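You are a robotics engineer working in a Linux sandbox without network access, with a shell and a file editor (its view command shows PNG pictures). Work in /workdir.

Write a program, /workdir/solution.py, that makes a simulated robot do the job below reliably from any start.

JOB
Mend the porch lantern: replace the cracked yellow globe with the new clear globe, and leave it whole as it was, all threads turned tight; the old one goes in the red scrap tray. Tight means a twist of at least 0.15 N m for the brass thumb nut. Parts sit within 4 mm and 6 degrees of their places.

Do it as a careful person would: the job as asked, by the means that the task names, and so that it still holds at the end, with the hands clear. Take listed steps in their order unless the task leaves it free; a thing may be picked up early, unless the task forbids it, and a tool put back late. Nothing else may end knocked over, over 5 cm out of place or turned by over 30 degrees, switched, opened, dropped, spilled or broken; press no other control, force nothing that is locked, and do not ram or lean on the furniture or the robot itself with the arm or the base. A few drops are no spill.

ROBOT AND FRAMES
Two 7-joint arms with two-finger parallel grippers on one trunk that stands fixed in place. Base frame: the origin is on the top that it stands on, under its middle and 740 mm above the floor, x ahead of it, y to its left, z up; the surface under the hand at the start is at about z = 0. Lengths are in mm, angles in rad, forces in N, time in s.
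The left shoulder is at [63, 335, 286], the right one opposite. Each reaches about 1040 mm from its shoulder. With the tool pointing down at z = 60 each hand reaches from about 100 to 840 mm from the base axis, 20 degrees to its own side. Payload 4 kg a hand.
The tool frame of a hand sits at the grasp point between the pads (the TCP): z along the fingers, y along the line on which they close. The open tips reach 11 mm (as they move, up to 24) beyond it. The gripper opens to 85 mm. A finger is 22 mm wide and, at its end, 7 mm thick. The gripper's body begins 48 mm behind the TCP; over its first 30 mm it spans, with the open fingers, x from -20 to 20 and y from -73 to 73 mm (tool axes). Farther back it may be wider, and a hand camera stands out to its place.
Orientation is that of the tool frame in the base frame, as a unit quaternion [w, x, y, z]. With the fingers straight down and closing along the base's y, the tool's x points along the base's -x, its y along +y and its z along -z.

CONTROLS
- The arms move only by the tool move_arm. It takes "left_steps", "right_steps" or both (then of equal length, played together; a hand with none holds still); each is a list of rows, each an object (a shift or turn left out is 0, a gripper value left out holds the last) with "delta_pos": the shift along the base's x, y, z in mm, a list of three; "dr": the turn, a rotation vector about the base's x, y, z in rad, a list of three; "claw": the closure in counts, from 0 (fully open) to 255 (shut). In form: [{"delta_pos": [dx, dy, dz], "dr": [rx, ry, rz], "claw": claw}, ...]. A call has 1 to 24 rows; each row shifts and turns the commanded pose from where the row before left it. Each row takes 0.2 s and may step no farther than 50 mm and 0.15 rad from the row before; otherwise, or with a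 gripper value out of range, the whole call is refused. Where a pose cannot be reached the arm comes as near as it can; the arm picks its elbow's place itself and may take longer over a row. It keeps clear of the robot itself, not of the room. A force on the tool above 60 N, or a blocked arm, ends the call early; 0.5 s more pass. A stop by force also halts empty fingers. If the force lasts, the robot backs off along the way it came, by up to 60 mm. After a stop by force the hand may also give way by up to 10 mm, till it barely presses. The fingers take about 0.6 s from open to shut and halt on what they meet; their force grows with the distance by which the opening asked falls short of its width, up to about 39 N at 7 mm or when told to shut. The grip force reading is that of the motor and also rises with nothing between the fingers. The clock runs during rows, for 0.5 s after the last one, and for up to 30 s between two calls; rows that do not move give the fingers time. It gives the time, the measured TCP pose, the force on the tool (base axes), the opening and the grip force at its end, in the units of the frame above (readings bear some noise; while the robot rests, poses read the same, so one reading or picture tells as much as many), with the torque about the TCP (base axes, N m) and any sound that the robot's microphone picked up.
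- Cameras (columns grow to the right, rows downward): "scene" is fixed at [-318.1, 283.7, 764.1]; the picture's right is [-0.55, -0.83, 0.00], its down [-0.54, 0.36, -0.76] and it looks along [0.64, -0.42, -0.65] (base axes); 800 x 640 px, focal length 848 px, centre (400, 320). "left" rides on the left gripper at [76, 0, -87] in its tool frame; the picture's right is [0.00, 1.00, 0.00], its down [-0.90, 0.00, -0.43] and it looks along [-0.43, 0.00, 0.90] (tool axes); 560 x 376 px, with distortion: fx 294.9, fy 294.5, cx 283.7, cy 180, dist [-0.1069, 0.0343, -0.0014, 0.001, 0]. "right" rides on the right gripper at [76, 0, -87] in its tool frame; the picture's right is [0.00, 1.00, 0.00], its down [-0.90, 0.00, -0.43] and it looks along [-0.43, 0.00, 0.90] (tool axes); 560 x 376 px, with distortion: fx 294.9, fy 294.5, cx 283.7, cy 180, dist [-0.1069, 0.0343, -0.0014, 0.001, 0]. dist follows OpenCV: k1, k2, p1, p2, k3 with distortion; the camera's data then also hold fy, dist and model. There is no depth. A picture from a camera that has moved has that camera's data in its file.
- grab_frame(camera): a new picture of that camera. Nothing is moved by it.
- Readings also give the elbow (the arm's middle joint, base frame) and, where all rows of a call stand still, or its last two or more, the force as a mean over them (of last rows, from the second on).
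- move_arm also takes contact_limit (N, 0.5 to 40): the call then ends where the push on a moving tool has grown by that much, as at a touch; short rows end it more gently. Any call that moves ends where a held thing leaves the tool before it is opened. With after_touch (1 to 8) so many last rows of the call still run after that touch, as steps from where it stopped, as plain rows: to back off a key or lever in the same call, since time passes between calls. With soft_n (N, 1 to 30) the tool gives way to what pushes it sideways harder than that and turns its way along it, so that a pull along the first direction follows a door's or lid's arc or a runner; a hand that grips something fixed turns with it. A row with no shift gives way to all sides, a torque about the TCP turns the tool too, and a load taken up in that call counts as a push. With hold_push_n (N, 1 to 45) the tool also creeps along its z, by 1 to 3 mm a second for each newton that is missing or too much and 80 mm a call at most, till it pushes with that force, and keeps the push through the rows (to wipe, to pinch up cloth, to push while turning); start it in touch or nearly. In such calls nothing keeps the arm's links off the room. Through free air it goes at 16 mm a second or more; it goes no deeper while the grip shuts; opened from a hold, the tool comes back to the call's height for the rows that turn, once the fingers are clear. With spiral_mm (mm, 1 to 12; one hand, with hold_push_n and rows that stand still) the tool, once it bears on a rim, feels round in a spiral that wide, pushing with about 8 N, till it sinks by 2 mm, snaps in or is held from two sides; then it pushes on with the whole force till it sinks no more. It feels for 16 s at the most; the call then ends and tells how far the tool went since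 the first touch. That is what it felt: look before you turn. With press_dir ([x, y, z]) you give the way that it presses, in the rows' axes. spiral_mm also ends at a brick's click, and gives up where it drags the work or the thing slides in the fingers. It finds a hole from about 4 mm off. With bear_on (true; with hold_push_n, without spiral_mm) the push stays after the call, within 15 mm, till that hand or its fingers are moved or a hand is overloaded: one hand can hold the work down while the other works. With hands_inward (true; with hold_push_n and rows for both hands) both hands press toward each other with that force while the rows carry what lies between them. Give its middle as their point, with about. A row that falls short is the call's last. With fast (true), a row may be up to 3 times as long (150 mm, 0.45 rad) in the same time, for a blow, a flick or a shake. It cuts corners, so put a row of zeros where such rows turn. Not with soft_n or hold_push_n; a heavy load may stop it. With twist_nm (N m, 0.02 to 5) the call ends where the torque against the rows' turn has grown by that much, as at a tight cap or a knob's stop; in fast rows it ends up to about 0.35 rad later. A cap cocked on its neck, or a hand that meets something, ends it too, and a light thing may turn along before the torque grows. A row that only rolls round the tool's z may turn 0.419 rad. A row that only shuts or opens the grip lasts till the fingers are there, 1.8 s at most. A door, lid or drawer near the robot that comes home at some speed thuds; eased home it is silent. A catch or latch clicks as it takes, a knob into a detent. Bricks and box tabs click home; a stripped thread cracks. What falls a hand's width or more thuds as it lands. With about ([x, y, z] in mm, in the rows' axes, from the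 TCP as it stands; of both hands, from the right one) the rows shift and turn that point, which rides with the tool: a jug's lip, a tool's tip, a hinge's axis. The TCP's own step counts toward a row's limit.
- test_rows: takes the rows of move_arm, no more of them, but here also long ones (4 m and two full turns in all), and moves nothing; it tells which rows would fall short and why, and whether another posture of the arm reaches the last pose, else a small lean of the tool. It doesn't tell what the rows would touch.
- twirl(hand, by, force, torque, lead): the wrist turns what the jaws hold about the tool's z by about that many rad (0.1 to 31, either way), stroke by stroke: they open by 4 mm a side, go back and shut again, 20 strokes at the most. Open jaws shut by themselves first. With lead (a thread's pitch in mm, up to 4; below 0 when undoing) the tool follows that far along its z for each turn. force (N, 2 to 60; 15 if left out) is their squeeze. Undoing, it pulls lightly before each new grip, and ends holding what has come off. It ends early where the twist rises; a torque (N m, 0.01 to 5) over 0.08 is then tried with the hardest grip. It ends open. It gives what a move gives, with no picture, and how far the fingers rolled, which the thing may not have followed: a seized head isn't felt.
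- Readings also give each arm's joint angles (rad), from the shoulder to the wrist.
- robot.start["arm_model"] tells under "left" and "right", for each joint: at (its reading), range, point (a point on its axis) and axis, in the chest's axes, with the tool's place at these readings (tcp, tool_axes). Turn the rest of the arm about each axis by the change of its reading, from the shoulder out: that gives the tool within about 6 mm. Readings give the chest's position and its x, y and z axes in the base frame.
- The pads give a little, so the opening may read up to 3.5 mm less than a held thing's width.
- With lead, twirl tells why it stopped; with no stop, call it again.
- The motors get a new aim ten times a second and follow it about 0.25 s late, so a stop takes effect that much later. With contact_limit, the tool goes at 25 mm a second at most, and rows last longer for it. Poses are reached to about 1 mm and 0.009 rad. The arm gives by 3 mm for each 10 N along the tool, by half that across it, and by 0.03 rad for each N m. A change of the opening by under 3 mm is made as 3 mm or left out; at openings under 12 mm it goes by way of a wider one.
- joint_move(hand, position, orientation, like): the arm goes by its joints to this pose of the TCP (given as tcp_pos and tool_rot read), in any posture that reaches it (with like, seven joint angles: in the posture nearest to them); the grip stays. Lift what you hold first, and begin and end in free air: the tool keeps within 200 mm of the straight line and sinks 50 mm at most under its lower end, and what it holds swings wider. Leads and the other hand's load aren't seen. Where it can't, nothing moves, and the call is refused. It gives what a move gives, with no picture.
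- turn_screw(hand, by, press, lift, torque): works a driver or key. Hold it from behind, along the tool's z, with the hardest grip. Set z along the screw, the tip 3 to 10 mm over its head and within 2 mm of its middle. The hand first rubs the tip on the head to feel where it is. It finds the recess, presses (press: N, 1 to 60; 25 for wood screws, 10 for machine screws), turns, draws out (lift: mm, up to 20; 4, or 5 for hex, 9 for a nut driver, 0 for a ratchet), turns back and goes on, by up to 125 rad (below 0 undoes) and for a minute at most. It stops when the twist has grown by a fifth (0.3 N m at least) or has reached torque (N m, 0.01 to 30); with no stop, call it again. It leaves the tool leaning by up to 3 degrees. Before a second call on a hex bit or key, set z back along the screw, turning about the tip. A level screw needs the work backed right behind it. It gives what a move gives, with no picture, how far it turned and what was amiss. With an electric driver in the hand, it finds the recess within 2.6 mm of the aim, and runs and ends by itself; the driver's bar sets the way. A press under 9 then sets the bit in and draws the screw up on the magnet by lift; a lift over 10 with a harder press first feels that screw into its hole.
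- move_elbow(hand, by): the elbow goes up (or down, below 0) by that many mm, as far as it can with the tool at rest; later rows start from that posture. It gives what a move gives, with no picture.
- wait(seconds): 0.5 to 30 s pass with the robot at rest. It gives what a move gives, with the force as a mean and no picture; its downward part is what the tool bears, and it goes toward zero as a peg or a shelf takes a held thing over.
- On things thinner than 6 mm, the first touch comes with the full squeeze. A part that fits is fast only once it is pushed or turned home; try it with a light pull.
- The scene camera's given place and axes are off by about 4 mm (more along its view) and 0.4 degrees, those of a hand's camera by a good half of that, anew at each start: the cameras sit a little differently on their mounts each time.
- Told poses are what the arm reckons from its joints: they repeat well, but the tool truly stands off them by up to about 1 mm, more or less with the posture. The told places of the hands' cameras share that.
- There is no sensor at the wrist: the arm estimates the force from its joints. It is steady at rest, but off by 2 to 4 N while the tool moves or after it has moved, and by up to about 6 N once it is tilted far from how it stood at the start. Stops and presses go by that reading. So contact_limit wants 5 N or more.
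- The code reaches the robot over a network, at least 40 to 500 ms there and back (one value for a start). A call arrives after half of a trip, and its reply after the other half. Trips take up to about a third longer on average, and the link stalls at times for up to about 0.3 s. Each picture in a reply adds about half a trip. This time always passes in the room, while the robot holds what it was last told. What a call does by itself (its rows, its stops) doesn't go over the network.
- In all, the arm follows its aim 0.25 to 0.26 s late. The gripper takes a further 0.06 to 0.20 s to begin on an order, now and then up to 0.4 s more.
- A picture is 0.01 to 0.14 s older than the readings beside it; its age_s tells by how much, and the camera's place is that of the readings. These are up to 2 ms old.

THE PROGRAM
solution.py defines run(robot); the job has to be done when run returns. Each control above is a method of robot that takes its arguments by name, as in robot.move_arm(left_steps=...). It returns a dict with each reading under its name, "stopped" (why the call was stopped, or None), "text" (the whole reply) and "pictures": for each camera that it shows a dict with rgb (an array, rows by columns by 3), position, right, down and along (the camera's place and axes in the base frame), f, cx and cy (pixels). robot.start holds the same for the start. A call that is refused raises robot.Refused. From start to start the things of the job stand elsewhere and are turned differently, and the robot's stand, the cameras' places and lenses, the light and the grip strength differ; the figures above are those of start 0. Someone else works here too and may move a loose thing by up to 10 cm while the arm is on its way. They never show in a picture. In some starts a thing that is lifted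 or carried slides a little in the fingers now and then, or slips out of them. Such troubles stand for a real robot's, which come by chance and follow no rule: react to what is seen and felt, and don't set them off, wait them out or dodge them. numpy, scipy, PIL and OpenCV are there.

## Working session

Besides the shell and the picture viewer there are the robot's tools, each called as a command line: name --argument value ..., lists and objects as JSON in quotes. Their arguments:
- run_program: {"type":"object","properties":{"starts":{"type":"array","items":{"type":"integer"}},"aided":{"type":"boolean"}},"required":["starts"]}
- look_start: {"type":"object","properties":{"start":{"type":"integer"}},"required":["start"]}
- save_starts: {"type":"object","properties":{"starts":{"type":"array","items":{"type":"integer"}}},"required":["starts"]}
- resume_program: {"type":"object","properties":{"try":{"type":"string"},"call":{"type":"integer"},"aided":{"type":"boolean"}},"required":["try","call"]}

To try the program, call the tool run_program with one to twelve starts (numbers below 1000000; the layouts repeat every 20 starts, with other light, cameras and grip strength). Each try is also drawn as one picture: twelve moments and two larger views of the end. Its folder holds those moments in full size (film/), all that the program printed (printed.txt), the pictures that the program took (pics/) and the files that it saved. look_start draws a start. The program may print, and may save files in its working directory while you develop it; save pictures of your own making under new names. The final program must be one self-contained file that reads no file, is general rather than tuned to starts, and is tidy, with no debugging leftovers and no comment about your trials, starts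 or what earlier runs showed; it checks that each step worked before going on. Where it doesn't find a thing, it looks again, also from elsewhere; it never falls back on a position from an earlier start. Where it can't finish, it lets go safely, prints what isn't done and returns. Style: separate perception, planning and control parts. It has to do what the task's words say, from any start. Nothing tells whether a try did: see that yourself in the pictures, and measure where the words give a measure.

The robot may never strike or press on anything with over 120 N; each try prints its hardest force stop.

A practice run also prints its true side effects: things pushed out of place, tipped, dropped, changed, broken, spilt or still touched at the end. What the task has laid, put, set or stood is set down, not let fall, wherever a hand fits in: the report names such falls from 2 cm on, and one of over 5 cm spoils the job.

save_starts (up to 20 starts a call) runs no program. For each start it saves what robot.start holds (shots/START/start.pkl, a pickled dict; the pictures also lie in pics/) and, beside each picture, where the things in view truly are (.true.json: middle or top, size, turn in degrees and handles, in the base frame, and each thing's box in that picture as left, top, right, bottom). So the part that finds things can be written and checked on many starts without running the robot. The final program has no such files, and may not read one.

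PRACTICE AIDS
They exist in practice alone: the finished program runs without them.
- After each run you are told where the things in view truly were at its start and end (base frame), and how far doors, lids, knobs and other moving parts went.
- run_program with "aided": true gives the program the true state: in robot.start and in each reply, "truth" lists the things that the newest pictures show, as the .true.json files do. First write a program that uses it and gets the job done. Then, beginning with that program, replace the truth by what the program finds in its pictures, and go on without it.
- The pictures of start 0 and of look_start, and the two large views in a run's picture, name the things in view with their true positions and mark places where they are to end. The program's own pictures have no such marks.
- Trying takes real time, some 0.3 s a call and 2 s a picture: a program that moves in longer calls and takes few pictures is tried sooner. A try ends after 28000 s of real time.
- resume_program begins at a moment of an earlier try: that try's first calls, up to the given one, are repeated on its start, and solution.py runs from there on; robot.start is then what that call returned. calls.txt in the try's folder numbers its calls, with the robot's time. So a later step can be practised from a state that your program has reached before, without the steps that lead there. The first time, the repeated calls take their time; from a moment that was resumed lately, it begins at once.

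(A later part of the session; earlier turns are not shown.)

```bash
cd /workdir; cat src/40_plan.py src/50_arm.py
```

```text
# ======================================================================================
# Planning
# ======================================================================================

@dataclass(frozen=True)
class Grip:
    tips: float             # the fingertips' height over the part's lowest point
    width: float
    squeeze: float = 0.0    # the opening asked
    lean: float = 0.0       # the tool's best lean
    slack: float = 3.0      # how far the opening may be off while the part is held

    @property
    def height(self):
        """The TCP's height over the part's lowest point."""
        return self.tips + tip_reach(self.width)

    @property
    def opening(self):
        return self.width + 20


GRIPS = {NUT: Grip(4, 26), HOOD: Grip(13, 44), REFLECTOR: Grip(9.5, 26),
         OLD_GLOBE: Grip(50, 56, 51.5), NEW_GLOBE: Grip(50, 56, 51.5)}
# A fallen part is taken with the hand leaning back, and righted by leaning it forward.
FALLEN_GRIPS = {NUT: Grip(2.5, 26, lean=-0.5, slack=7), REFLECTOR: Grip(3, 58.5, lean=-0.7),
                OLD_GLOBE: Grip(14, 56, 51.5, -0.5), NEW_GLOBE: Grip(14, 56, 51.5, -0.5)}
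LEANS = (-0.7, -0.5, -0.25, 0.0, 0.25, 0.5)
ASLANT = 0.35               # from this lean on, the camera does not see what is set down
MOST_LEAN = 1.2             # beyond it the wrist would meet the table
CLEAR_HEIGHT = 285.0        # nothing on the table stands as high
TRAVEL_HEIGHT = 355.0       # the TCP's height at which whatever is held passes over that
OVER_ROD = 200.0            # the height at which a part clears the lantern
LANTERN_HOVER = 250.0       # the TCP's height for a close look at the lantern


@dataclass
class Stance:
    """A pose of the tool for work at some place."""
    tcp: np.ndarray
    heading: float
    lean: float = 0.0
    cost: float = 0.0

    @property
    def axes(self):
        return pointing(self.heading, self.lean)


def hand_points(opening, lean):
    """Points on the hand in the tool's axes, in three shells: its skin and two margins.

    The margins are wider round a wrist that leans out over the table.
    """
    finger = opening / 2 + 11
    skin = [(x * depth, side * y, z) for side in (-1, 1) for x in (-1, 1)
            for depth, y, z in ((10, finger, 18), (10, finger + 6, -5), (14, 70, -30), (20, 73, -50),
                                (20, 73, -75))]
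    skin += [(x, side * y, 18) for side in (-1, 1)
             for x, y in ((-10, opening / 2), (0, finger - 5), (10, opening / 2))]
    skin += [(48 * math.cos(a), 48 * math.sin(a), z) for a in np.arange(8) * math.tau / 8
             for z in (-95, -150, -200, -250, -300, -350)]
    skin += [(x, y, z) for x, z in ((70, -62), (100, -75), (100, -115)) for y in (-25, 0, 25)]
    skin = np.array(skin)
    outward = unit(skin * [1, 1, 0]) * (1 + abs(math.sin(lean)) * np.abs(skin[:, 2:]) / 130)
    return np.array([skin + margin * outward for margin in (3, 15, 32)])


def crowding(world, stance, opening, target):
    """How near the hand would come to things other than the target; infinite if it would touch."""
    points = stance.tcp + hand_points(opening, stance.lean) @ stance.axes.T
    known = np.zeros(points.shape[:2], bool)
    for body in world.bodies([*world.group(target), target]):
        known |= body.blocks(points)
    if known[0].any():
        return math.inf
    # Room that no camera has seen is most likely taken where it stands on more such room.
    columns = points.reshape(-1, 1, 3) * [1, 1, 0] + np.outer(np.linspace(15, 255, 7), UP)
    towering = world.room.unseen(columns).mean(axis=1).reshape(known.shape) ** 4
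    counts = np.linalg.norm((points - stance.tcp)[..., :2], axis=-1) > 62
    counts &= points[..., 2] < CLEAR_HEIGHT
    doubtful = (world.room.unseen(points) & counts) + 3.0 * known
    return float(doubtful.sum(axis=1) @ [1.0, 0.3, 0.1] + (towering * counts).sum(axis=1) @ [3, 2.5, 1])


def ranked(world, arm, stances, opening, target, roll):
    """The stances that the arm can take, those first that have room and are near the wrist's roll."""
    fit_ones = [s for s in stances if all(arm.posture(s.tcp + lift * UP, s.axes) for lift in (0, 90))]
    for stance in fit_ones:
        stance.cost += crowding(world, stance, opening, target)
        stance.cost += 0.7 * abs(wrap(stance.heading - arm.bearing(stance.tcp)) - roll)
        wrist = stance.tcp - arm.wrist * stance.axes[:, 2]
        stance.cost += max(0, arm.shoulder[0] + 30 - wrist[0]) / 10
        stance.cost += max(0, 12 - arm.leeway(stance.tcp, stance.axes))
        stance.cost += 20 * sum(math.dist(stance.tcp, tcp) < 25 for tcp, heading in world.bumps
                                if abs(math.sin(stance.heading - heading)) < 0.4)
    return sorted((s for s in fit_ones if s.cost < 55), key=lambda s: s.cost)


def headings_at(arm, point):
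    return arm.bearing(point) + np.arange(-11, 12) * 0.25


def grip_for(body):
    return (FALLEN_GRIPS if body.quarters else GRIPS)[body.shape]


def grasp(body, heading, lean, cost=0.0):
    """The stance that brings the pads to the body's sides."""
    grip = grip_for(body)
    if body.askew:
        return Stance(body.foot + grip.height * body.axis, heading, lean, cost)
    tips = np.array([*body.middle[:2], body.bottom + grip.tips + 11 * abs(math.sin(lean))])
    tips += 1.5 * pointing(heading)[:, 0] * (body.quarters > 0)
    tcp = tips - tip_reach(grip.width) * pointing(heading, lean)[:, 2]
    return Stance(tcp, heading, lean, cost + (25 if body.quarters else 60) * abs(lean - grip.lean))


def grasps(world, arm, part, roll):
    """The stances for taking a part, the best first.

    One that is not upright is taken along its axis; the nut also across, to move it elsewhere.
    """
    body = world.body(part)
    choices = [(heading, 0) for heading in headings_at(arm, body.middle)]
    if body.quarters == 1 and part.hollow:
        choices = [(body.yaw, 0), (body.yaw + math.pi, 0)]
    elif body.quarters == 1:
        choices = [(body.yaw + k * 0.2, abs(k) if abs(k) < 2 else 22) for k in range(-15, 16)]
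    stances = [grasp(body, heading, lean, cost) for heading, cost in choices
               for lean in ([0.0] if part in world.mounted else LEANS)]
    if body.askew:
        stances = [grasp(body, body.yaw, -body.askew), grasp(body, body.yaw + math.pi, body.askew)]
    return ranked(world, arm, stances, grip_for(body).opening, part, roll)


def placings(world, arm, hold, point, target, lean=None):
    """The stances for resting the held part on a point, the best first."""
    lean = hold.lean if lean is None else lean
    stances = [Stance(hold.tool_pose(point, heading, lean)[0], heading, lean)
               for heading in headings_at(arm, point)]
    return ranked(world, arm, stances, hold.grip.opening, target, arm.roll)


def nearest_upright(hold):
    """The lean that sets the held part down as near to upright as the wrist allows, and its rest."""
    for quarters in hold.shape.rests:
        lean = hold.lean - quarters * QUARTER
        if lean < MOST_LEAN + hold.shape.rights_from:
            return min(lean, MOST_LEAN), quarters
    raise Trouble(f"the {hold.shape.name} cannot be set down as it is held")


def strain(arm, tcp):
    """How awkward it is for the arm to work at this point with the fingers down."""
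    if not all(arm.posture(tcp + lift * UP, pointing(arm.bearing(tcp))) for lift in (0, 90)):
        return 1000.0
    out = math.dist(tcp[:2], arm.shoulder[:2])
    return abs(out - 400) + 6 * max(0, 290 - out)


def overhead(arm, point, heading, lean):
    """The pose for travel over a point; leaning less, or drawn aside, where the arm needs that."""
    tcp = np.array([*point[:2], TRAVEL_HEIGHT])
    outward = pointing(arm.bearing(point))[:, 0]
    choices = [(tcp + distance * outward, pointing(heading, share * lean))
               for distance in sorted(range(-300, 200, 10), key=abs) for share in (1, 0.7, 0.4, 0)]
    return next((pose for pose in choices if arm.posture(*pose)), choices[0])


def free_spots(world, arm, near):
    """Bare places on the table, each with a cost that is low near this point and handy to the arm."""
    spots = np.array([(near[0] + x, near[1] + y, 0.0)
                      for x in range(-480, 481, 20) for y in range(-700, 701, 20)])

    def free_share(rings, witnesses):
        points = np.vstack([standing(HOOD, (0, 0)).ring(r, z, 24)[0] for r, z in rings])
        return (world.room.witnesses(spots[:, None] + points) > witnesses - 0.5).mean(axis=1)

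    def distance(xy):
        return np.linalg.norm(spots[:, :2] - xy[:2], axis=1)

    disc, chimney = [(r, 0) for r in (15, 40, 65, 90)], [(100, z) for z in (80, 160, 240)]
    bare = (free_share(disc, 1) + free_share(disc, 2)) / 2
    cost = distance(near) + 3000 * (1 - bare) + 1000 * (1 - free_share(chimney, 1))
    usable = (bare > 0.8) & (spots[:, 0] > arm.shoulder[0]) & (distance(arm.shoulder) > 280)
    usable &= distance(arm.rest_place * [1, -1, 0]) > 260
    for body in world.bodies():
        usable &= body.gap(spots + UP) > (125 if body.shape.height > 40 else 85)
    for fixture in world.fixtures:
        usable &= distance(fixture) > 180
    cost[usable] += [strain(arm, spot + 20 * UP) / 2 for spot in spots[usable]]
    # The floor may look like the table, so keep to the part that is known to carry things.
    carried = np.vstack([world.fixtures, *(body.foot[:2] for body in world.bodies())])
    beyond = spots[:, :2] - np.clip(spots[:, :2], carried.min(axis=0), carried.max(axis=0))
    cost += np.abs(beyond) @ [8.0, 1.5]
    while usable.any():
        best = np.argmin(np.where(usable, cost, math.inf))
        usable &= distance(spots[best]) > 70
        yield spots[best], cost[best] / 80


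def parkings(world, arm, hold):
    """Free spots for the held part, each with its stances, the best first."""
    lean, _ = nearest_upright(hold)
    by_lantern = world.knows(BASE) and abs(lean) < ASLANT
    near = world.body(BASE).foot if by_lantern else arm.shoulder + [340, 0, 0]
    choices = []
    for spot, cost in itertools.islice(free_spots(world, arm, near), 30):
        if stances := placings(world, arm, hold, spot, hold.shape, lean):
            choices.append((cost + stances[0].cost, spot, stances))
    return [(spot, stances) for _, spot, stances in sorted(choices, key=lambda choice: choice[0])]


# ======================================================================================
# Control
# ======================================================================================

class Link:
    """The robot with its newest readings."""

    def __init__(self, robot):
        self.robot = robot
        self.readings = robot.start

    def call(self, control, **arguments):
        try:
            reply = getattr(self.robot, control)(**arguments)
        except self.robot.Refused as refusal:
            raise Refusal(f"{control} was refused: {refusal}") from refusal
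        if "left_tcp_pos" in reply:
            self.readings = reply
        return reply


class Arm:
    """One arm with its gripper and camera."""

    STICTION = np.array([0.8, 0.8, 0.3])    # how far the tool may stick off its aim
    GIVE = 0.35                             # mm for each newton along the tool
    COLUMN = 80.0                           # how far the robot keeps a hand from a shoulder's axis
    # The hand as balls in the tool's axes, each with its radius: fingers, knuckles, camera, wrist.
    BALLS = np.array([(0, -45, 0, 0), (0, 45, 0, 0), (0, -58, -60, 18), (0, 58, -60, 18),
                      (70, 0, -80, 18), (0, 0, -95, 48), (0, 0, -300, 48)], float)

    def __init__(self, link, hand, model):
        self.link, self.hand = link, hand
        points = np.array(model["point"])
        self.shoulder = np.array([*points[0, :2], link.readings["chest position"][2]])
        self.upper_arm = np.linalg.norm(points[3] - points[1])
        self.forearm = np.linalg.norm(points[5] - points[3])
        self.wrist = np.linalg.norm(model["tcp"] - points[5])
        self.limits = np.array(model["range"]) + [0.07, -0.07]
        self.sense = -round(model["axis"][0][2])    # the arms are mirror images
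        self.rest_place = self.shoulder + [220, math.copysign(140, self.shoulder[1]), 190]
        self.camera_offset, self.calibrated = np.zeros(3), False
        self.aim, self.aim_axes = self.tcp, self.axes

    def reading(self, name):
        return np.array(self.link.readings[f"{self.hand}_{name}"], float)

    @property
    def tcp(self):
        return self.reading("tcp_pos")

    @property
    def axes(self):
        return Rotation.from_quat(np.roll(self.reading("tool_rot"), -1)).as_matrix()

    @property
    def opening(self):
        return float(self.reading("opening"))

    @property
    def squeezes(self):
        return bool(self.reading("finger_force") > 5)

    @property
    def heading(self):
        return math.atan2(self.aim_axes[0, 1], -self.aim_axes[1, 1])

    @property
    def lean(self):
        return math.asin(np.clip(self.aim_axes[2, 0], -1, 1))

    @property
    def roll(self):
        """The heading, counted from the bearing."""
        return wrap(self.heading - self.bearing(self.aim))

    def bearing(self, point):
        return math.atan2(point[1] - self.shoulder[1], point[0] - self.shoulder[0])

    def leeway(self, tcp, axes):
        """How much room the hand has left beside the upright first links of both arms."""
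        centres = (tcp + self.BALLS[:, :3] @ axes.T)[:, :2]
        gaps = [np.linalg.norm(centres - self.shoulder[:2] * [1, side], axis=1) for side in (1, -1)]
        return float(np.min(gaps - self.BALLS[:, 3])) - self.COLUMN

    def on_way_to(self, goal, share):
        """A point on the arc round the shoulder along which the TCP would go to the goal."""
        ends = [(self.bearing(p), math.dist(p[:2], self.shoulder[:2]), p[2]) for p in (self.aim, goal)]
        bearing, out, height = np.array([1 - share, share]) @ ends
        return np.array([*self.shoulder[:2] + out * pointing(bearing)[:2, 0], height])

    def posture(self, tcp, axes):
        """The joint angles with the elbow straight up, or None."""
        wrist = tcp - self.wrist * axes[:, 2]
        out, rise = math.dist(wrist[:2], self.shoulder[:2]), wrist[2] - self.shoulder[2]
        a, b = self.upper_arm, self.forearm
        cosine = (out * out + rise * rise - a * a - b * b) / (2 * a * b)
        if out < 200 or not -1 < cosine < math.cos(0.35) or self.leeway(tcp, axes) < 0:
            return None
        bearing, elbow = self.bearing(wrist), math.acos(cosine)
        shoulder = math.atan2(out, rise) - math.atan2(b * math.sin(elbow), a + b * cosine)
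        hand = turn([0, -shoulder - elbow, 0]) @ turn(-bearing * UP) @ axes
        twist = wrap(2 * math.atan2(hand[1, 2], hand[0, 2])) / 2
        hand = turn(-twist * UP) @ hand
        bend, roll = math.atan2(hand[0, 2], hand[2, 2]), math.atan2(-hand[1, 0], -hand[1, 1])
        angles = [-self.sense * bearing, shoulder, 0, elbow, self.sense * twist, bend, self.sense * roll]
        return angles if ((self.limits[:, 0] < angles) & (angles < self.limits[:, 1])).all() else None

    def look(self):
        picture = self.link.call("grab_frame", camera=self.hand)["pictures"][self.hand]
        return View(picture, self.camera_offset, [Fingers(self.tcp, self.axes, self.opening)])

    def holds(self, grip):
        """Whether the fingers press on something as wide as the part; the pads give by a millimetre."""
        return self.squeezes and abs(self.opening + 1 - grip.width) < grip.slack

    def play(self, rows, **options):
        """Play rows and keep track of the commanded pose. Tells whether they were stopped."""
        for first in range(0, len(rows), 24):
            part = rows[first:first + 24]
            reply = self.link.call("move_arm", **{f"{self.hand}_steps": part}, **options)
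            for row in part:
                self.aim = self.aim + row.get("delta_pos", 0)
                self.aim_axes = turn(row.get("dr", [0, 0, 0])) @ self.aim_axes
            self.aim = np.clip(self.aim, self.tcp - self.STICTION, self.tcp + self.STICTION)
            lag = Rotation.from_matrix(self.axes @ self.aim_axes.T).as_rotvec()
            if np.linalg.norm(lag) > 0.03:
                self.aim_axes = turn(lag * UP if math.hypot(*lag[:2]) < 0.03 else lag) @ self.aim_axes
            if reply["stopped"]:
                return True
        self.aim[2] -= self.GIVE * options.get("hold_push_n", 0)
        return False

    def rows_to(self, tcp, axes=None, stride=45.0):
        shift = np.asarray(tcp, float) - self.aim
        spin = np.zeros(3) if axes is None else Rotation.from_matrix(axes @ self.aim_axes.T).as_rotvec()
        count = max(1, math.ceil(np.linalg.norm(shift) / stride), math.ceil(np.linalg.norm(spin) / 0.14))
        return [{"delta_pos": (shift / count).tolist(), "dr": (spin / count).tolist()}] * count

    def rows_round(self, angle, stride=0.41):
        """Rows that roll the tool, counterclockwise as seen from behind it."""
        count = max(1, math.ceil(abs(angle) / stride))
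        return [{"dr": (-self.aim_axes[:, 2] * angle / count).tolist()}] * count

    @staticmethod
    def claw(opening):
        return {"claw": int(np.clip(round((85.2 - opening) / 0.334), 0, 255))}

    def set_opening(self, opening):
        self.play([self.claw(opening)])

    def can_reach(self, tcp, axes):
        """Whether the straight way there is clear of the robot itself."""
        reply = self.link.call("test_rows", **{f"{self.hand}_steps": self.rows_to(tcp, axes, 100)})
        return "would fall short" not in reply["text"]

    def move(self, tcp, axes=None, stride=45.0, opening=None):
        """Go straight there through free air."""
        claw = {} if opening is None else self.claw(opening)
        for _ in range(2):
            if self.play([{**row, **claw} for row in self.rows_to(tcp, axes, stride)]):
                raise Trouble(f"the {self.hand} hand was stopped ({self.link.readings['stopped']})")
            if math.dist(self.tcp, tcp) < 3:
                return
        raise OutOfReach(f"the {self.hand} hand did not get to {np.round(tcp)}")

    def rise(self, height, stride=45.0):
        if self.tcp[2] < height - 2:
            self.move(np.array([*self.aim[:2], height]), stride=stride)

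    def climb(self):
        """Go up to the height for travel; where the way up is barred, toward the table's middle."""
        if self.tcp[2] > TRAVEL_HEIGHT - 10:
            return
        inward = unit(np.array([330, self.shoulder[1] / 2, self.aim[2]]) - self.aim)
        choices = [overhead(self, self.aim + step * inward, self.heading, self.lean)
                   for step in (0, 50, 120)]
        self.move(*next((pose for pose in choices if self.can_reach(*pose)), choices[0]))

    def centre(self, xy, tolerance=0.45):
        """Take out the sideways error that friction in the joints leaves."""
        for _ in range(3):
            miss = np.append(xy - self.tcp[:2], 0)
            if np.linalg.norm(miss) < tolerance:
                break
            self.play([{"delta_pos": (miss * (0.55 if np.linalg.norm(miss) < 1.5 else 0.8)).tolist()}])

    def lower(self, height):
        """Go down till the height is reached or the tool touches. Tells whether it touched."""
        return self.play(self.rows_to([*self.aim[:2], height], stride=10), contact_limit=6.0)

    def feel_for_hole(self):
        self.play([{"delta_pos": [0, 0, 0]}] * 2, hold_push_n=8.0, spiral_mm=3.5, press_dir=[0, 0, -1])

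    def screw(self, angle, push, torque=None, stride=0.41):
        """Turn what the fingers hold while pressing on it. Tells how far it went and if it stopped."""
        before = self.heading
        options = {"twist_nm": torque} if torque else {}
        stopped = self.play(self.rows_round(angle, stride), hold_push_n=push, **options)
        turned = angle / 2 + wrap(self.heading - before - angle / 2)
        return abs(turned), stopped

    def cinch(self, angle, push):
        """Build up the push, then turn as hard as the grip allows: the pads slip at the end."""
        self.play([{"delta_pos": [0, 0, 0]}] * 3 + self.rows_round(angle), hold_push_n=push)

    def jump(self, tcp, axes):
        """Go there by the joints, into the posture with the elbow up."""
        like = self.posture(tcp, axes)
        if like is None:
            raise OutOfReach(f"the {self.hand} hand cannot reach {np.round(tcp)}")
        orientation = np.roll(Rotation.from_matrix(axes).as_quat(), 1).tolist()
        for share in (0, 1 / 3, 1 / 2, 1):
            try:
                reply = self.link.call("joint_move", hand=self.hand, position=[float(v) for v in tcp],
                                       orientation=orientation, like=[float(v) for v in like])
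                break
            except Refusal:
                self.ease_toward(tcp, axes, share)
        else:
            return
        self.aim, self.aim_axes = np.array(tcp, float), axes
        if reply["stopped"] or math.dist(self.tcp, tcp) > 7:
            self.aim, self.aim_axes = self.tcp, self.axes
            raise Trouble(f"the {self.hand} hand was stopped ({reply['stopped']})")

    def ease_toward(self, tcp, axes, share):
        """Where the joints find no way: raise the elbow and go a share of the way by rows."""
        with contextlib.suppress(Refusal):
            self.link.call("move_elbow", hand=self.hand, by=300)
        point = self.on_way_to(tcp, share)
        goal_roll = wrap(math.atan2(axes[0, 1], -axes[1, 1]) - self.bearing(tcp))
        ends = [(self.roll, self.lean), (goal_roll, math.asin(axes[2, 0]))]
        roll, lean = np.array([1 - share, share]) @ ends
        self.move(point, pointing(self.bearing(point) + roll, lean))

    def rest(self):
        """Go out of the way, with the camera looking over the table."""
        if math.dist(self.tcp, self.rest_place) > 10:
            self.jump(self.rest_place, pointing(math.copysign(1.25, self.shoulder[1])))

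    def make_way(self):
        """Hold the hand high up, so that the other one can work below it."""
        aloft = self.shoulder + [510, math.copysign(110, self.shoulder[1]), 500]
        if math.dist(self.tcp, aloft) > 10:
            self.jump(aloft, pointing(self.bearing(aloft), 1.4))
```

```bash
cd /workdir; cat src/*.py > solution.py; python3 dev/chk.py | grep -v "unused local"; rm -rf src_v8; cp -r src src_v8; wc -l solution.py; grep -n -i -E "truth|open\(|pickle|imwrite|debug|start [0-9]|trial" solution.py; grep -n "print(" solution.py; md5sum solution.py; cat src/20_view.py src/30_find.py
```

```text
1726 lines
1725 solution.py
1678:                print(f"Trying again: {trouble}.")
1686:                    print(f"Also, {further}.")
1699:                print(f"While standing down, {trouble}.")
1721:        print("The lantern is mended.")
1723:        print(f"Stopped: {trouble}. Not done: {'; '.join(step[0] for step in steps)}.")
f945cc227ae9855132e331ee7019f2e2  solution.py
# ======================================================================================
# Perception
# ======================================================================================

WOOD = np.array([150.0, 112.0, 100.0], np.float32)


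class View:
    """A picture with its camera, balanced so that the table's wood has a standard colour."""

    def __init__(self, picture, offset=(0, 0, 0), blinds=()):
        self.axes = np.column_stack([picture["right"], picture["down"], picture["along"]])
        self.eye = np.asarray(picture["position"], float) + self.axes @ np.asarray(offset, float)
        self.focal = np.float32([picture["f"], picture.get("fy", picture["f"])])
        self.centre = np.float32([picture["cx"], picture["cy"]])
        self.distortion = np.float32(picture.get("dist", np.zeros(5)))
        self.blinds = list(blinds)
        self.usable = np.pad(np.ones(np.subtract(picture["rgb"].shape[:2], 6), np.float32), 3)
        self.rgb = self._balanced(cv2.GaussianBlur(picture["rgb"].astype(np.float32), (0, 0), 0.7))
        self.edges, self.colour = functools.cache(self._edges), functools.cache(self._colour)

    @staticmethod
    def _balanced(rgb):
        """Begin with the picture's warmest part; the gains then settle on what looks like wood."""
        samples, gains = (rgb[::4, ::4] + 1).reshape(-1, 3), np.ones(3, np.float32)
        for first in (True, False, False, False):
            r, g, b = (samples * gains).T
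            wood = (r < 1.75 * g) & (b > 0.7 * g) & (g > 25)
            if wood.any():
                wood &= r > g * (min(1.15, np.percentile((r / g)[wood], 80)) if first else 1.22)
                wood &= (b < 1.08 * g) & (first | (g < 1.35 * WOOD[1]))
            if wood.mean() > 0.01:
                gains = WOOD / np.median(samples[wood], axis=0)
        return rgb * gains

    def _edges(self, by_hue):
        """The gradient's structure tensor; that of the hue is free of the highlights on brass."""
        image = self.rgb
        if by_hue:
            r, g, b = np.moveaxis(image + 3, 2, 0)
            image = 250 * np.clip(2 * (b + 8) / (r + g), 0.4, 0.75)[..., None]
        gx, gy = (np.atleast_3d(cv2.Sobel(image, cv2.CV_32F, *order, scale=1 / 8))
                  for order in ((1, 0), (0, 1)))
        return np.dstack([(gx * gx).mean(2), (gx * gy).mean(2), (gy * gy).mean(2)])

    def _colour(self, name):
        """Where the picture has this colour, from 0 to 1."""
        r, g, b = np.moveaxis(self.rgb + 4, 2, 0)
        margins = {
            "green": lambda: np.minimum(g / r - 1.1, g / b - 0.9),
            "yellow": lambda: np.minimum(0.74 - (b + 6) / g, g / r - 0.38),
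            "brass": lambda: np.maximum(margins["yellow"](),
                                        np.minimum.reduce([r / WOOD[0] - 1.6, r / g - 1.02, g / b - 1])),
            "red": lambda: np.minimum(r / g - 1.85, b / g - 0.4),
            "pale": lambda: np.minimum.reduce([b / r - 0.85, 1.22 - g / r, g / WOOD[1] - 1.15]),
            "white": lambda: np.minimum.reduce([g / r - 0.77, 1.22 - g / r, b / g - 0.8,
                                                g / WOOD[1] - 1.2]),
            "wood": lambda: np.minimum.reduce([r / g - 1.17, 1.62 - r / g, b / g - 0.76,
                                               1.08 - b / g, g / WOOD[1] - 0.35,
                                               1.65 - g / WOOD[1]]) * 3,
        }
        return np.clip(0.5 + margins[name]() / 0.1, 0, 1).astype(np.float32)

    def project(self, points):
        x, y, depth = (self.axes.T @ (points - self.eye).reshape(-1, 3).T).astype(np.float32)
        depth = np.maximum(depth, 1)
        x, y = x / depth, y / depth
        k1, k2, p1, p2, k3 = self.distortion
        r2 = np.minimum(x * x + y * y, 3)
        gain = 1 + r2 * (k1 + r2 * (k2 + r2 * k3)) + 2 * p1 * y + 2 * p2 * x
        column = (x * gain + p2 * r2) * self.focal[0] + self.centre[0]
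        row = (y * gain + p1 * r2) * self.focal[1] + self.centre[1]
        return np.stack([column, row], axis=-1).reshape(*points.shape[:-1], 2)

    def sample(self, image, points):
        """The image's values at a two-dimensional array of points in space."""
        return cv2.remap(image, self.project(points), None, cv2.INTER_LINEAR)

    def blot_out(self, body):
        """From now on, disregard the part of the picture that this body covers."""
        skin = np.vstack([body.ring(r + 1.5, z)[0] for r, z in body.shape.profile])
        cv2.fillConvexPoly(self.usable, cv2.convexHull(self.project(skin).astype(np.int32)), 0)

    def sees(self, points, bodies=()):
        """Which points lie in the picture, hidden neither by the bodies nor by the own hand."""
        seen = self.sample(self.usable, points[None])[0] > 0.5
        steps = np.concatenate([np.arange(1, 30, 1.5), np.arange(30, 260, 2.5)])
        rays = points[:, None] + steps[:, None] * unit(self.eye - points)[:, None]
        for body in [*bodies, *self.blinds]:
            seen &= ~body.contains(rays).any(axis=1)
        return seen


@dataclass
class Fingers:
    """The room that a hand's fingers take up, as far as they hide things from its camera."""
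    tcp: np.ndarray
    axes: np.ndarray
    opening: float

    def contains(self, points):
        x, y, z = np.moveaxis((points - self.tcp) @ self.axes, -1, 0)
        side = np.abs(y) - self.opening / 2
        pads = (np.abs(x) < 13) & (side > -1.5) & (side < 16) & (z < tip_reach(self.opening) + 2)
        links = (np.abs(x) < 20) & (side > -3) & (np.abs(y) < 78) & (z < -8)
        return pads | links | ((np.abs(x) < 30) & (np.abs(y) < 78) & (z < -46))


def tip_reach(opening):
    """How far the fingertips reach beyond the TCP."""
    return float(np.interp(opening, [0, 26, 44, 56, 70, 85], [24, 23.5, 22, 20, 16.5, 11]))


def outline(view, body):
    """Points and tangents along the body's edges as this view would show them."""
    rim = np.vstack([body.ring(r, z)[0] for r, z in body.shape.contour])
    corners = rim[cv2.convexHull(view.project(rim), returnPoints=False)[:, 0]]
    corners = np.vstack([corners, corners[:1]])
    run = np.linalg.norm(np.diff(view.project(corners), axis=0), axis=1)
    run = np.concatenate([[0], np.cumsum(run)])

    def along(marks):
        return np.column_stack([np.interp(marks, run, c, period=run[-1]) for c in corners.T])

    marks = np.linspace(0, run[-1], 80, endpoint=False)
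    pieces = [(along(marks), unit(along(marks + 0.5) - along(marks - 0.5) + 1e-9))]
    pieces += [body.ring(r, z, int(16 + 1.6 * r)) for r, z in body.shape.creases]
    return np.vstack([p for p, _ in pieces]), np.vstack([t for _, t in pieces])


class Match:
    """Rates how well the edges of a group of bodies lie on the edges of a picture."""

    def __init__(self, view, bodies, others, pivot, by_hue=False):
        edges = [outline(view, body) for body in bodies]
        points, tangents = np.vstack([p for p, _ in edges]), np.vstack([t for _, t in edges])
        seen = view.sees(points, [*bodies, *others])
        points, tangents = points[seen], tangents[seen]
        tx, ty = unit(view.project(points + tangents) - view.project(points - tangents) + 1e-9).T
        self.view, self.pivot, self.points = view, pivot, points
        self.tensor = view.edges(by_hue)
        self.across = np.column_stack([ty * ty, -2 * tx * ty, tx * tx]).astype(np.float32)

    def sample(self, image, points, moves):
        spins = turn(moves[:, 3:]).transpose(0, 2, 1)
        return self.view.sample(image, (points - self.pivot) @ spins + moves[:, None, :3] + self.pivot)

    def rate(self, moves):
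        """A rating from 0 to 1 for each move: a shift and a rotation vector about the pivot."""
        if len(self.points) < 24:
            return np.zeros(len(moves))
        energy = np.einsum("mpk,pk->mp", self.sample(self.tensor, self.points, moves), self.across)
        strength = np.sqrt(np.maximum(energy, 0))
        return (strength / (strength + 6)).mean(axis=1)


class BrassMatch(Match):
    """Rates the nut's shading too: it is bright where it mirrors the ceiling, and its hole is dark."""

    def __init__(self, view, bodies, others, pivot):
        nut = bodies[0]
        super().__init__(view, bodies, others, pivot, by_hue=nut.quarters < 2)
        profile, points, normals = np.array([(0, 0), (3, 0), *NUT_WALL], float), [], []
        for start, end in zip(profile, profile[1:]):
            outward, upward = unit(end - start)
            for radius, height in np.linspace(start, end, 2 * int(math.dist(start, end) / 2) + 3)[1::2]:
                ring, tangents = nut.ring(radius, height, int(8 + 2 * radius))
                points.append(ring)
                normals.append(np.cross(tangents, nut.axis) * upward - nut.axis * outward)
        points, normals = np.vstack(points), np.vstack(normals)
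        rays = unit(view.eye - points)
        facing, hole = (normals * rays).sum(axis=1), np.linalg.norm(points - nut.foot, axis=1) < 3
        seen = (facing > 0.25) & view.sees(points, others)
        mirrored = 2 * facing * normals[:, 2] - rays[:, 2]
        self.surface, self.weights = points[seen], (facing * (1 + 6 * hole))[seen]
        self.shading = (np.clip((mirrored + 0.1) / 0.7, 0, 1) * ~hole)[seen]
        self.brightness = view.rgb[..., 1].copy()

    def rate(self, moves):
        if len(self.surface) < 24:
            return np.zeros(len(moves))
        weights = self.weights / self.weights.sum()
        seen = self.sample(self.brightness, self.surface, moves)
        seen, shading = seen - (seen @ weights)[:, None], self.shading - self.shading @ weights
        spread = np.sqrt(seen ** 2 @ weights * (shading ** 2 @ weights) + 1e-6)
        return 0.7 * super().rate(moves) + 0.3 * (seen @ (weights * shading)) / spread


def best_move(rate, spans, rounds=7):
    """The best rated mix of the given moves, each weighted between -1 and 1, and its rating."""
    spans = np.asarray(spans, float)
    random = np.random.default_rng(0)
    count = 90 * len(spans)
    weights = random.uniform(-1, 1, (6 * count, len(spans)))
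    weights[0] = 0
    for _ in range(rounds):
        ratings = rate(weights @ spans)
        elite = weights[np.argsort(-ratings)[:24]]
        steps = elite[random.integers(24, size=count)] - elite[random.integers(24, size=count)]
        parents = elite[np.minimum(random.geometric(0.25, count) - 1, 23)]
        weights = np.vstack([elite, parents + steps * random.uniform(0.1, 1, (count, 1))])
    return elite[0] @ spans, float(ratings.max())


def shifts(*vectors):
    return [np.concatenate([v, np.zeros(3)]) for v in vectors]


def tilts(*vectors):
    return [np.concatenate([np.zeros(3), v]) for v in vectors]


def fit(view, bodies, spans, others=(), pivot=None):
    """Move the bodies as one, within the spans, onto the picture's edges."""
    spans = np.asarray(spans, float)
    kind = BrassMatch if bodies[0].shape is NUT else Match
    for scale in (1.0, 0.2):
        match = kind(view, bodies, others, bodies[0].middle if pivot is None else pivot)
        move, rating = best_move(match.rate, spans * scale)
        bodies = [body.moved(move, match.pivot) for body in bodies]
    return bodies, rating


def paint_points(body, count):
    return np.vstack([body.ring(r, z, count)[0] for r, z in body.shape.paint])


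def colour_share(view, bodies, others=()):
    """The share of the bodies' visible surface that has the right colour."""
    right = []
    for body in bodies:
        points = paint_points(body, 32)
        points = points[view.sees(points, [*bodies, *others])]
        if len(points):
            right.extend(view.sample(view.colour(body.shape.colour), points[None])[0])
    return float(np.mean(right)) if len(right) > 8 else 0.0


def poses(body, fallen):
    """The ways in which the body may stand where it is; all its rests if it may have fallen."""
    point = np.array([*body.middle[:2], body.bottom])
    if body.shape is TRAY:
        return [resting(TRAY, point, 0, k * math.pi / 4) for k in range(4)]
    if fallen:
        return [resting(body.shape, point, quarters, k * math.pi / 4)
                for quarters in body.shape.rests for k in range(8 if quarters == 1 else 1)]
    return [body]


def sight(view, bodies, reach, others=(), fallen=False):
    """The bodies where this view shows them, within a reach along the table, and how surely."""
    sightings = []
    for first in poses(bodies[0], fallen):
        spans = shifts([reach, 0, 0], [0, reach, 0])
        if first.shape is TRAY or first.quarters == 1:
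            spans += tilts(UP * math.pi / 7)
        sightings.append(fit(view, [first, *bodies[1:]], spans, others))
    # The edges of the reflector's underside are fainter than those of its top.
    bias = 0.02 * (bodies[0].shape is REFLECTOR)
    seen, rating = max(sightings, key=lambda s: s[1] + bias * s[0][0].quarters)
    share, near = colour_share(view, seen, others), math.dist(view.eye, seen[0].middle) < 260
    if near and seen[0].shape is REFLECTOR and seen[0].bottom < TRAY.height:
        # On the table it takes on the colours that it mirrors, so its edges count for more.
        share = max(share, 0.55)
    if fallen and not near and not seen[0].shape.hollow:
        # From afar, a picture tells where a small part is, but not how it rests.
        seen = [bodies[0].shifted((seen[0].middle - bodies[0].middle) * [1, 1, 0])]
    return seen, rating * math.sqrt(share)


def likely_shifts(views, bodies, reach, count):
    """Shifts along the table that put the bodies on their colours, with bare table round them."""
    marks = np.arange(-reach, reach, 8.0)
    grid = np.stack([*np.meshgrid(marks, marks), np.zeros((len(marks),) * 2)], axis=-1)
    shape = bodies[0].shape
    surround = np.vstack([bodies[0].ring(shape.radius * shape.stretch + 14, z, 10)[0]
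                          for z in (0, shape.height / 2)])

    def share(view, colour, points):
        return np.mean([view.sample(view.colour(colour), grid + p) for p in points], axis=0)

    total = 0
    for view in views:
        coloured = np.mean([share(view, b.shape.colour, paint_points(b, 8)) for b in bodies], axis=0)
        total += coloured ** 2 * (0.2 + share(view, "wood", surround))
    total = cv2.GaussianBlur(total, (0, 0), 0.6)
    peaks = (total == cv2.dilate(total, np.ones((9, 9)))) & (total > 0.08)
    return grid[peaks][np.argsort(-total[peaks])[:count]]


def search(views, bodies, reach, others=(), fallen=False):
    """Places where the views show the bodies, as (bodies, how surely), the surest first."""
    found = []
    for shift in likely_shifts(views, bodies, reach, 7):
        guess = [body.shifted(shift) for body in bodies]
        if any(other.gap(guess[0].middle) < 0 for other in others if other.shape is not TRAY):
            continue
        slack = 30 if bodies[0].shape is TRAY else 22 if fallen else 14
        seen = sorted((sight(view, guess, slack, others, fallen) for view in views), key=lambda s: -s[1])
        found.append((seen[0][0], float(np.mean([surety for _, surety in seen[:2]]))))
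    return sorted(found, key=lambda s: -s[1])


class Room:
    """Free space: a point is free where a camera sees past it to the table's wood."""

    def __init__(self):
        self.masks = []

    def add(self, view):
        wood = cv2.blur(view.colour("wood"), (5, 5)) > 0.6
        self.masks.append((view, wood.astype(np.float32)))

    def witnesses(self, points):
        """How many views show each point of a two-dimensional array as free."""
        return sum(view.sample(mask, points) for view, mask in self.masks)

    def unseen(self, points):
        return self.witnesses(points) < 0.5
```

```bash
cd /workdir; cat src/35_world.py
```

```text
class World:
    """Where the things are, as far as the pictures have told."""

    LIKELY, SURE, CERTAIN = 0.35, 0.42, 0.55
    DOUBT = 0.13                    # what a place loses each time that it proves empty

    def __init__(self, fixtures):
        self.room = Room()
        self.fixtures = fixtures    # the robot's post and the feet of its arms
        self.loose = {}             # the things that rest by themselves, by their shapes
        self.mounted = [OLD_GLOBE, REFLECTOR, HOOD, NUT]
        self.rise = 0.0             # how high the topmost part sits over its seat
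        self.perch = None           # the topmost part from the lantern's foot, if it hangs askew
        self.fallen = set()         # the parts that may rest in any way
        self.ruled_out = []         # what was taken for a thing, and was not
        self.bumps = []             # the places and headings at which the fingers met something

    def knows(self, shape):
        return (BASE if shape in self.mounted else shape) in self.loose

    def body(self, shape):
        if not self.knows(shape):
            raise Trouble(f"the {shape.name} has been lost from sight")
        if shape not in self.mounted:
            return self.loose[shape]
        if self.perch and shape is self.perch.shape:
            return self.perch.shifted(self.loose[BASE].foot)
        height = SEAT[shape] + self.rise * (shape is self.mounted[-1])
        return standing(shape, self.loose[BASE].foot, height)

    def bodies(self, without=()):
        return [self.body(shape) for shape in [*self.loose, *self.mounted]
                if self.knows(shape) and shape not in without]

    def group(self, shape):
        """The shapes by which a thing is recognised; the first of them rests by itself."""
        if shape is BASE or shape in self.mounted:
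            return [BASE] + [part for part in self.mounted if part is not NUT]
        return [shape]

    def in_tray(self, shape):
        return (shape in self.loose and TRAY in self.loose and shape is not TRAY
                and self.loose[TRAY].gap(self.loose[shape].middle * [1, 1, 0] + 15 * UP) < -8)

    def put(self, body):
        """Note a thing that rests by itself, on the table or in the tray."""
        self.loose[body.shape] = body
        self.loose[body.shape] = body.shifted((TRAY_FLOOR * self.in_tray(body.shape) - body.bottom) * UP)

    def mount(self, part, rise=0.0):
        self.remove(part)
        self.mounted.append(part)
        self.rise = rise

    def remove(self, part):
        self.loose.pop(part, None)
        if part in self.mounted:
            self.mounted.remove(part)
            self.rise, self.perch = 0.0, None

    def rule_out(self, shape):
        """Note that a thing is not where it was thought to be."""
        if shape in self.loose:
            self.ruled_out.append(self.loose[shape])
        self.remove(shape)

    def trust(self, sighting):
        """How far a sighting can be trusted: not at all on the robot, less where one was wrong."""
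        (body, *_), surety = sighting
        place = body.middle[:2]
        if np.linalg.norm(self.fixtures - place, axis=1).min() < 65:
            return 0.0
        return surety - self.DOUBT * sum(math.dist(wrong.middle[:2], place) < 20
                                         for wrong in self.ruled_out if wrong.shape is body.shape)

    def track(self, view, shape, reach, keep_rest=False):
        """Bring a thing's place up to date from a near view. Tells whether it was seen."""
        group = self.group(shape)
        bodies, others = [self.body(s) for s in group], self.bodies(group)
        fallen = group[0] in self.fallen and not keep_rest
        seen, surety = sight(view, bodies, reach, others, fallen)
        if surety < self.CERTAIN:
            elsewhere = max(search([view], bodies, 130, others, fallen), key=self.trust, default=None)
            if elsewhere and self.trust(elsewhere) > max(surety, self.SURE) + 0.05:
                seen, surety = elsewhere
        if surety < self.SURE:
            self.rule_out(group[0])
            return False
        self.put(seen[0])
        return True

    def note_drag(self, view):
        """Follow the lantern, if the view shows that the work on the nut has dragged it aside."""
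        group = self.group(BASE)
        (seen, *_), surety = sight(view, [self.body(shape) for shape in group], 14, self.bodies(group))
        if surety > self.SURE and math.dist(seen.foot[:2], self.body(BASE).foot[:2]) > 2.5:
            self.put(seen)

    def discover(self, views, shape):
        """Look for a thing all over the table."""
        group = self.group(shape)
        guess = stack(TABLE_MIDDLE, group[1:]) if group[0] is BASE else [standing(shape, TABLE_MIDDLE)]
        found = search(views, guess, TABLE_REACH, self.bodies(group), group[0] in self.fallen)
        best = max(found, key=self.trust, default=None)
        if best and self.trust(best) > self.SURE:
            self.put(best[0][0])

    def shows(self, view, part):
        """Whether the view shows the part itself where it is thought to be."""
        return sight(view, [self.body(part)], 2.5, self.bodies([part]))[1] > self.LIKELY

    def discover_on_rod(self, view, part):
        """Look for a part that has dropped on the rod, where it may sit high and askew."""
        foot = self.body(BASE).foot
        if part is NUT:
            height, spans = THREAD_START, shifts([4, 0, 0], [0, 4, 0], 2 * UP)
        else:
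            leeway, tilt = (6, 0.2) if part.hollow else ((BASE.height - SEAT[part]) / 2, 0.5)
            height = SEAT[part] + leeway
            spans = shifts([18 * tilt, 0, 0], [0, 18 * tilt, 0], leeway * UP)
            spans += tilts([tilt, 0, 0], [0, tilt, 0])
        (seen,), rating = fit(view, [standing(part, foot, height)], spans, self.bodies())
        if rating * math.sqrt(colour_share(view, [seen], self.bodies())) > self.SURE:
            height = height if part is NUT else seen.middle[2] - part.height / 2
            self.mount(part, max(0.0, height - SEAT[part]))
            self.perch = seen.shifted(-foot) if seen.askew and part is HOOD else None


class Hold:
    """How a part sits between the fingers, in the tool's axes."""

    def __init__(self, body, grip, tcp, axes):
        self.shape, self.grip = body.shape, grip
        self.part = Body(body.shape, (body.foot - tcp) @ axes, axes.T @ body.axes)
        self.square_up()

    def square_up(self):
        """The pads centre the part and bring its axis into their plane."""
        part = self.part
        spin = np.cross(part.axis, unit(part.axis * [1, 0, 1]))
        self.part = part.moved(np.concatenate([-part.middle * [0, 1, 0], spin]), part.middle)

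    @property
    def lean(self):
        """The lean of the tool at which the part is upright."""
        x, _, z = self.part.axis
        return wrap(math.atan2(x, -z) - QUARTER) + QUARTER

    def placed(self, tcp, axes):
        """The part in the base frame, for this pose of the tool."""
        return Body(self.shape, tcp + axes @ self.part.foot, axes @ self.part.axes)

    def follow(self, view, tcp, axes):
        """Compare the part's outline with what is expected. Tells whether the part has slid."""
        if abs(self.lean) > 0.45:
            # Held so far aslant, it does not show enough of its outline.
            return False
        x, y, z = axes.T
        guess = self.placed(tcp, axes)
        if self.shape is NUT:
            # Its outline is too round to tell how it has slid.
            (seen,), _ = fit(view, [guess], shifts(7 * x, 2 * y))
            return abs((seen.foot - guess.foot) @ x) > 2.8
        spans = shifts(5 * x, 2 * y, 8 * z) + tilts(0.3 * y)
        (seen,), _ = fit(view, [guess.shifted(-3 * UP)], spans, pivot=tcp + 16 * z)
        change = np.append((seen.foot - guess.foot) @ axes, math.dist(seen.axis, guess.axis))
        if (np.abs(change) < [1.8, math.inf, 2.5, 0.06]).all():
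            return False
        self.part = Body(self.shape, (seen.foot - tcp) @ axes, axes.T @ seen.axes)
        self.square_up()
        return True

    def tool_pose(self, point, heading, lean=None):
        """The tool's pose that rests the part on this point; upright unless the lean is given."""
        axes = pointing(heading, self.lean if lean is None else lean)
        part = self.placed(np.zeros(3), axes)
        return point - [*part.middle[:2], part.bottom], axes


def camera_error(sightings):
    """A thing's true xy and the camera's offset, from (seen place, camera's axes) pairs."""
    matrix = np.vstack([np.hstack([np.eye(3)[:, :2], -axes]) for _, axes in sightings])
    solution = np.linalg.lstsq(matrix, np.concatenate([p for p, _ in sightings]), rcond=None)[0]
    return solution[:2], solution[2:]
```

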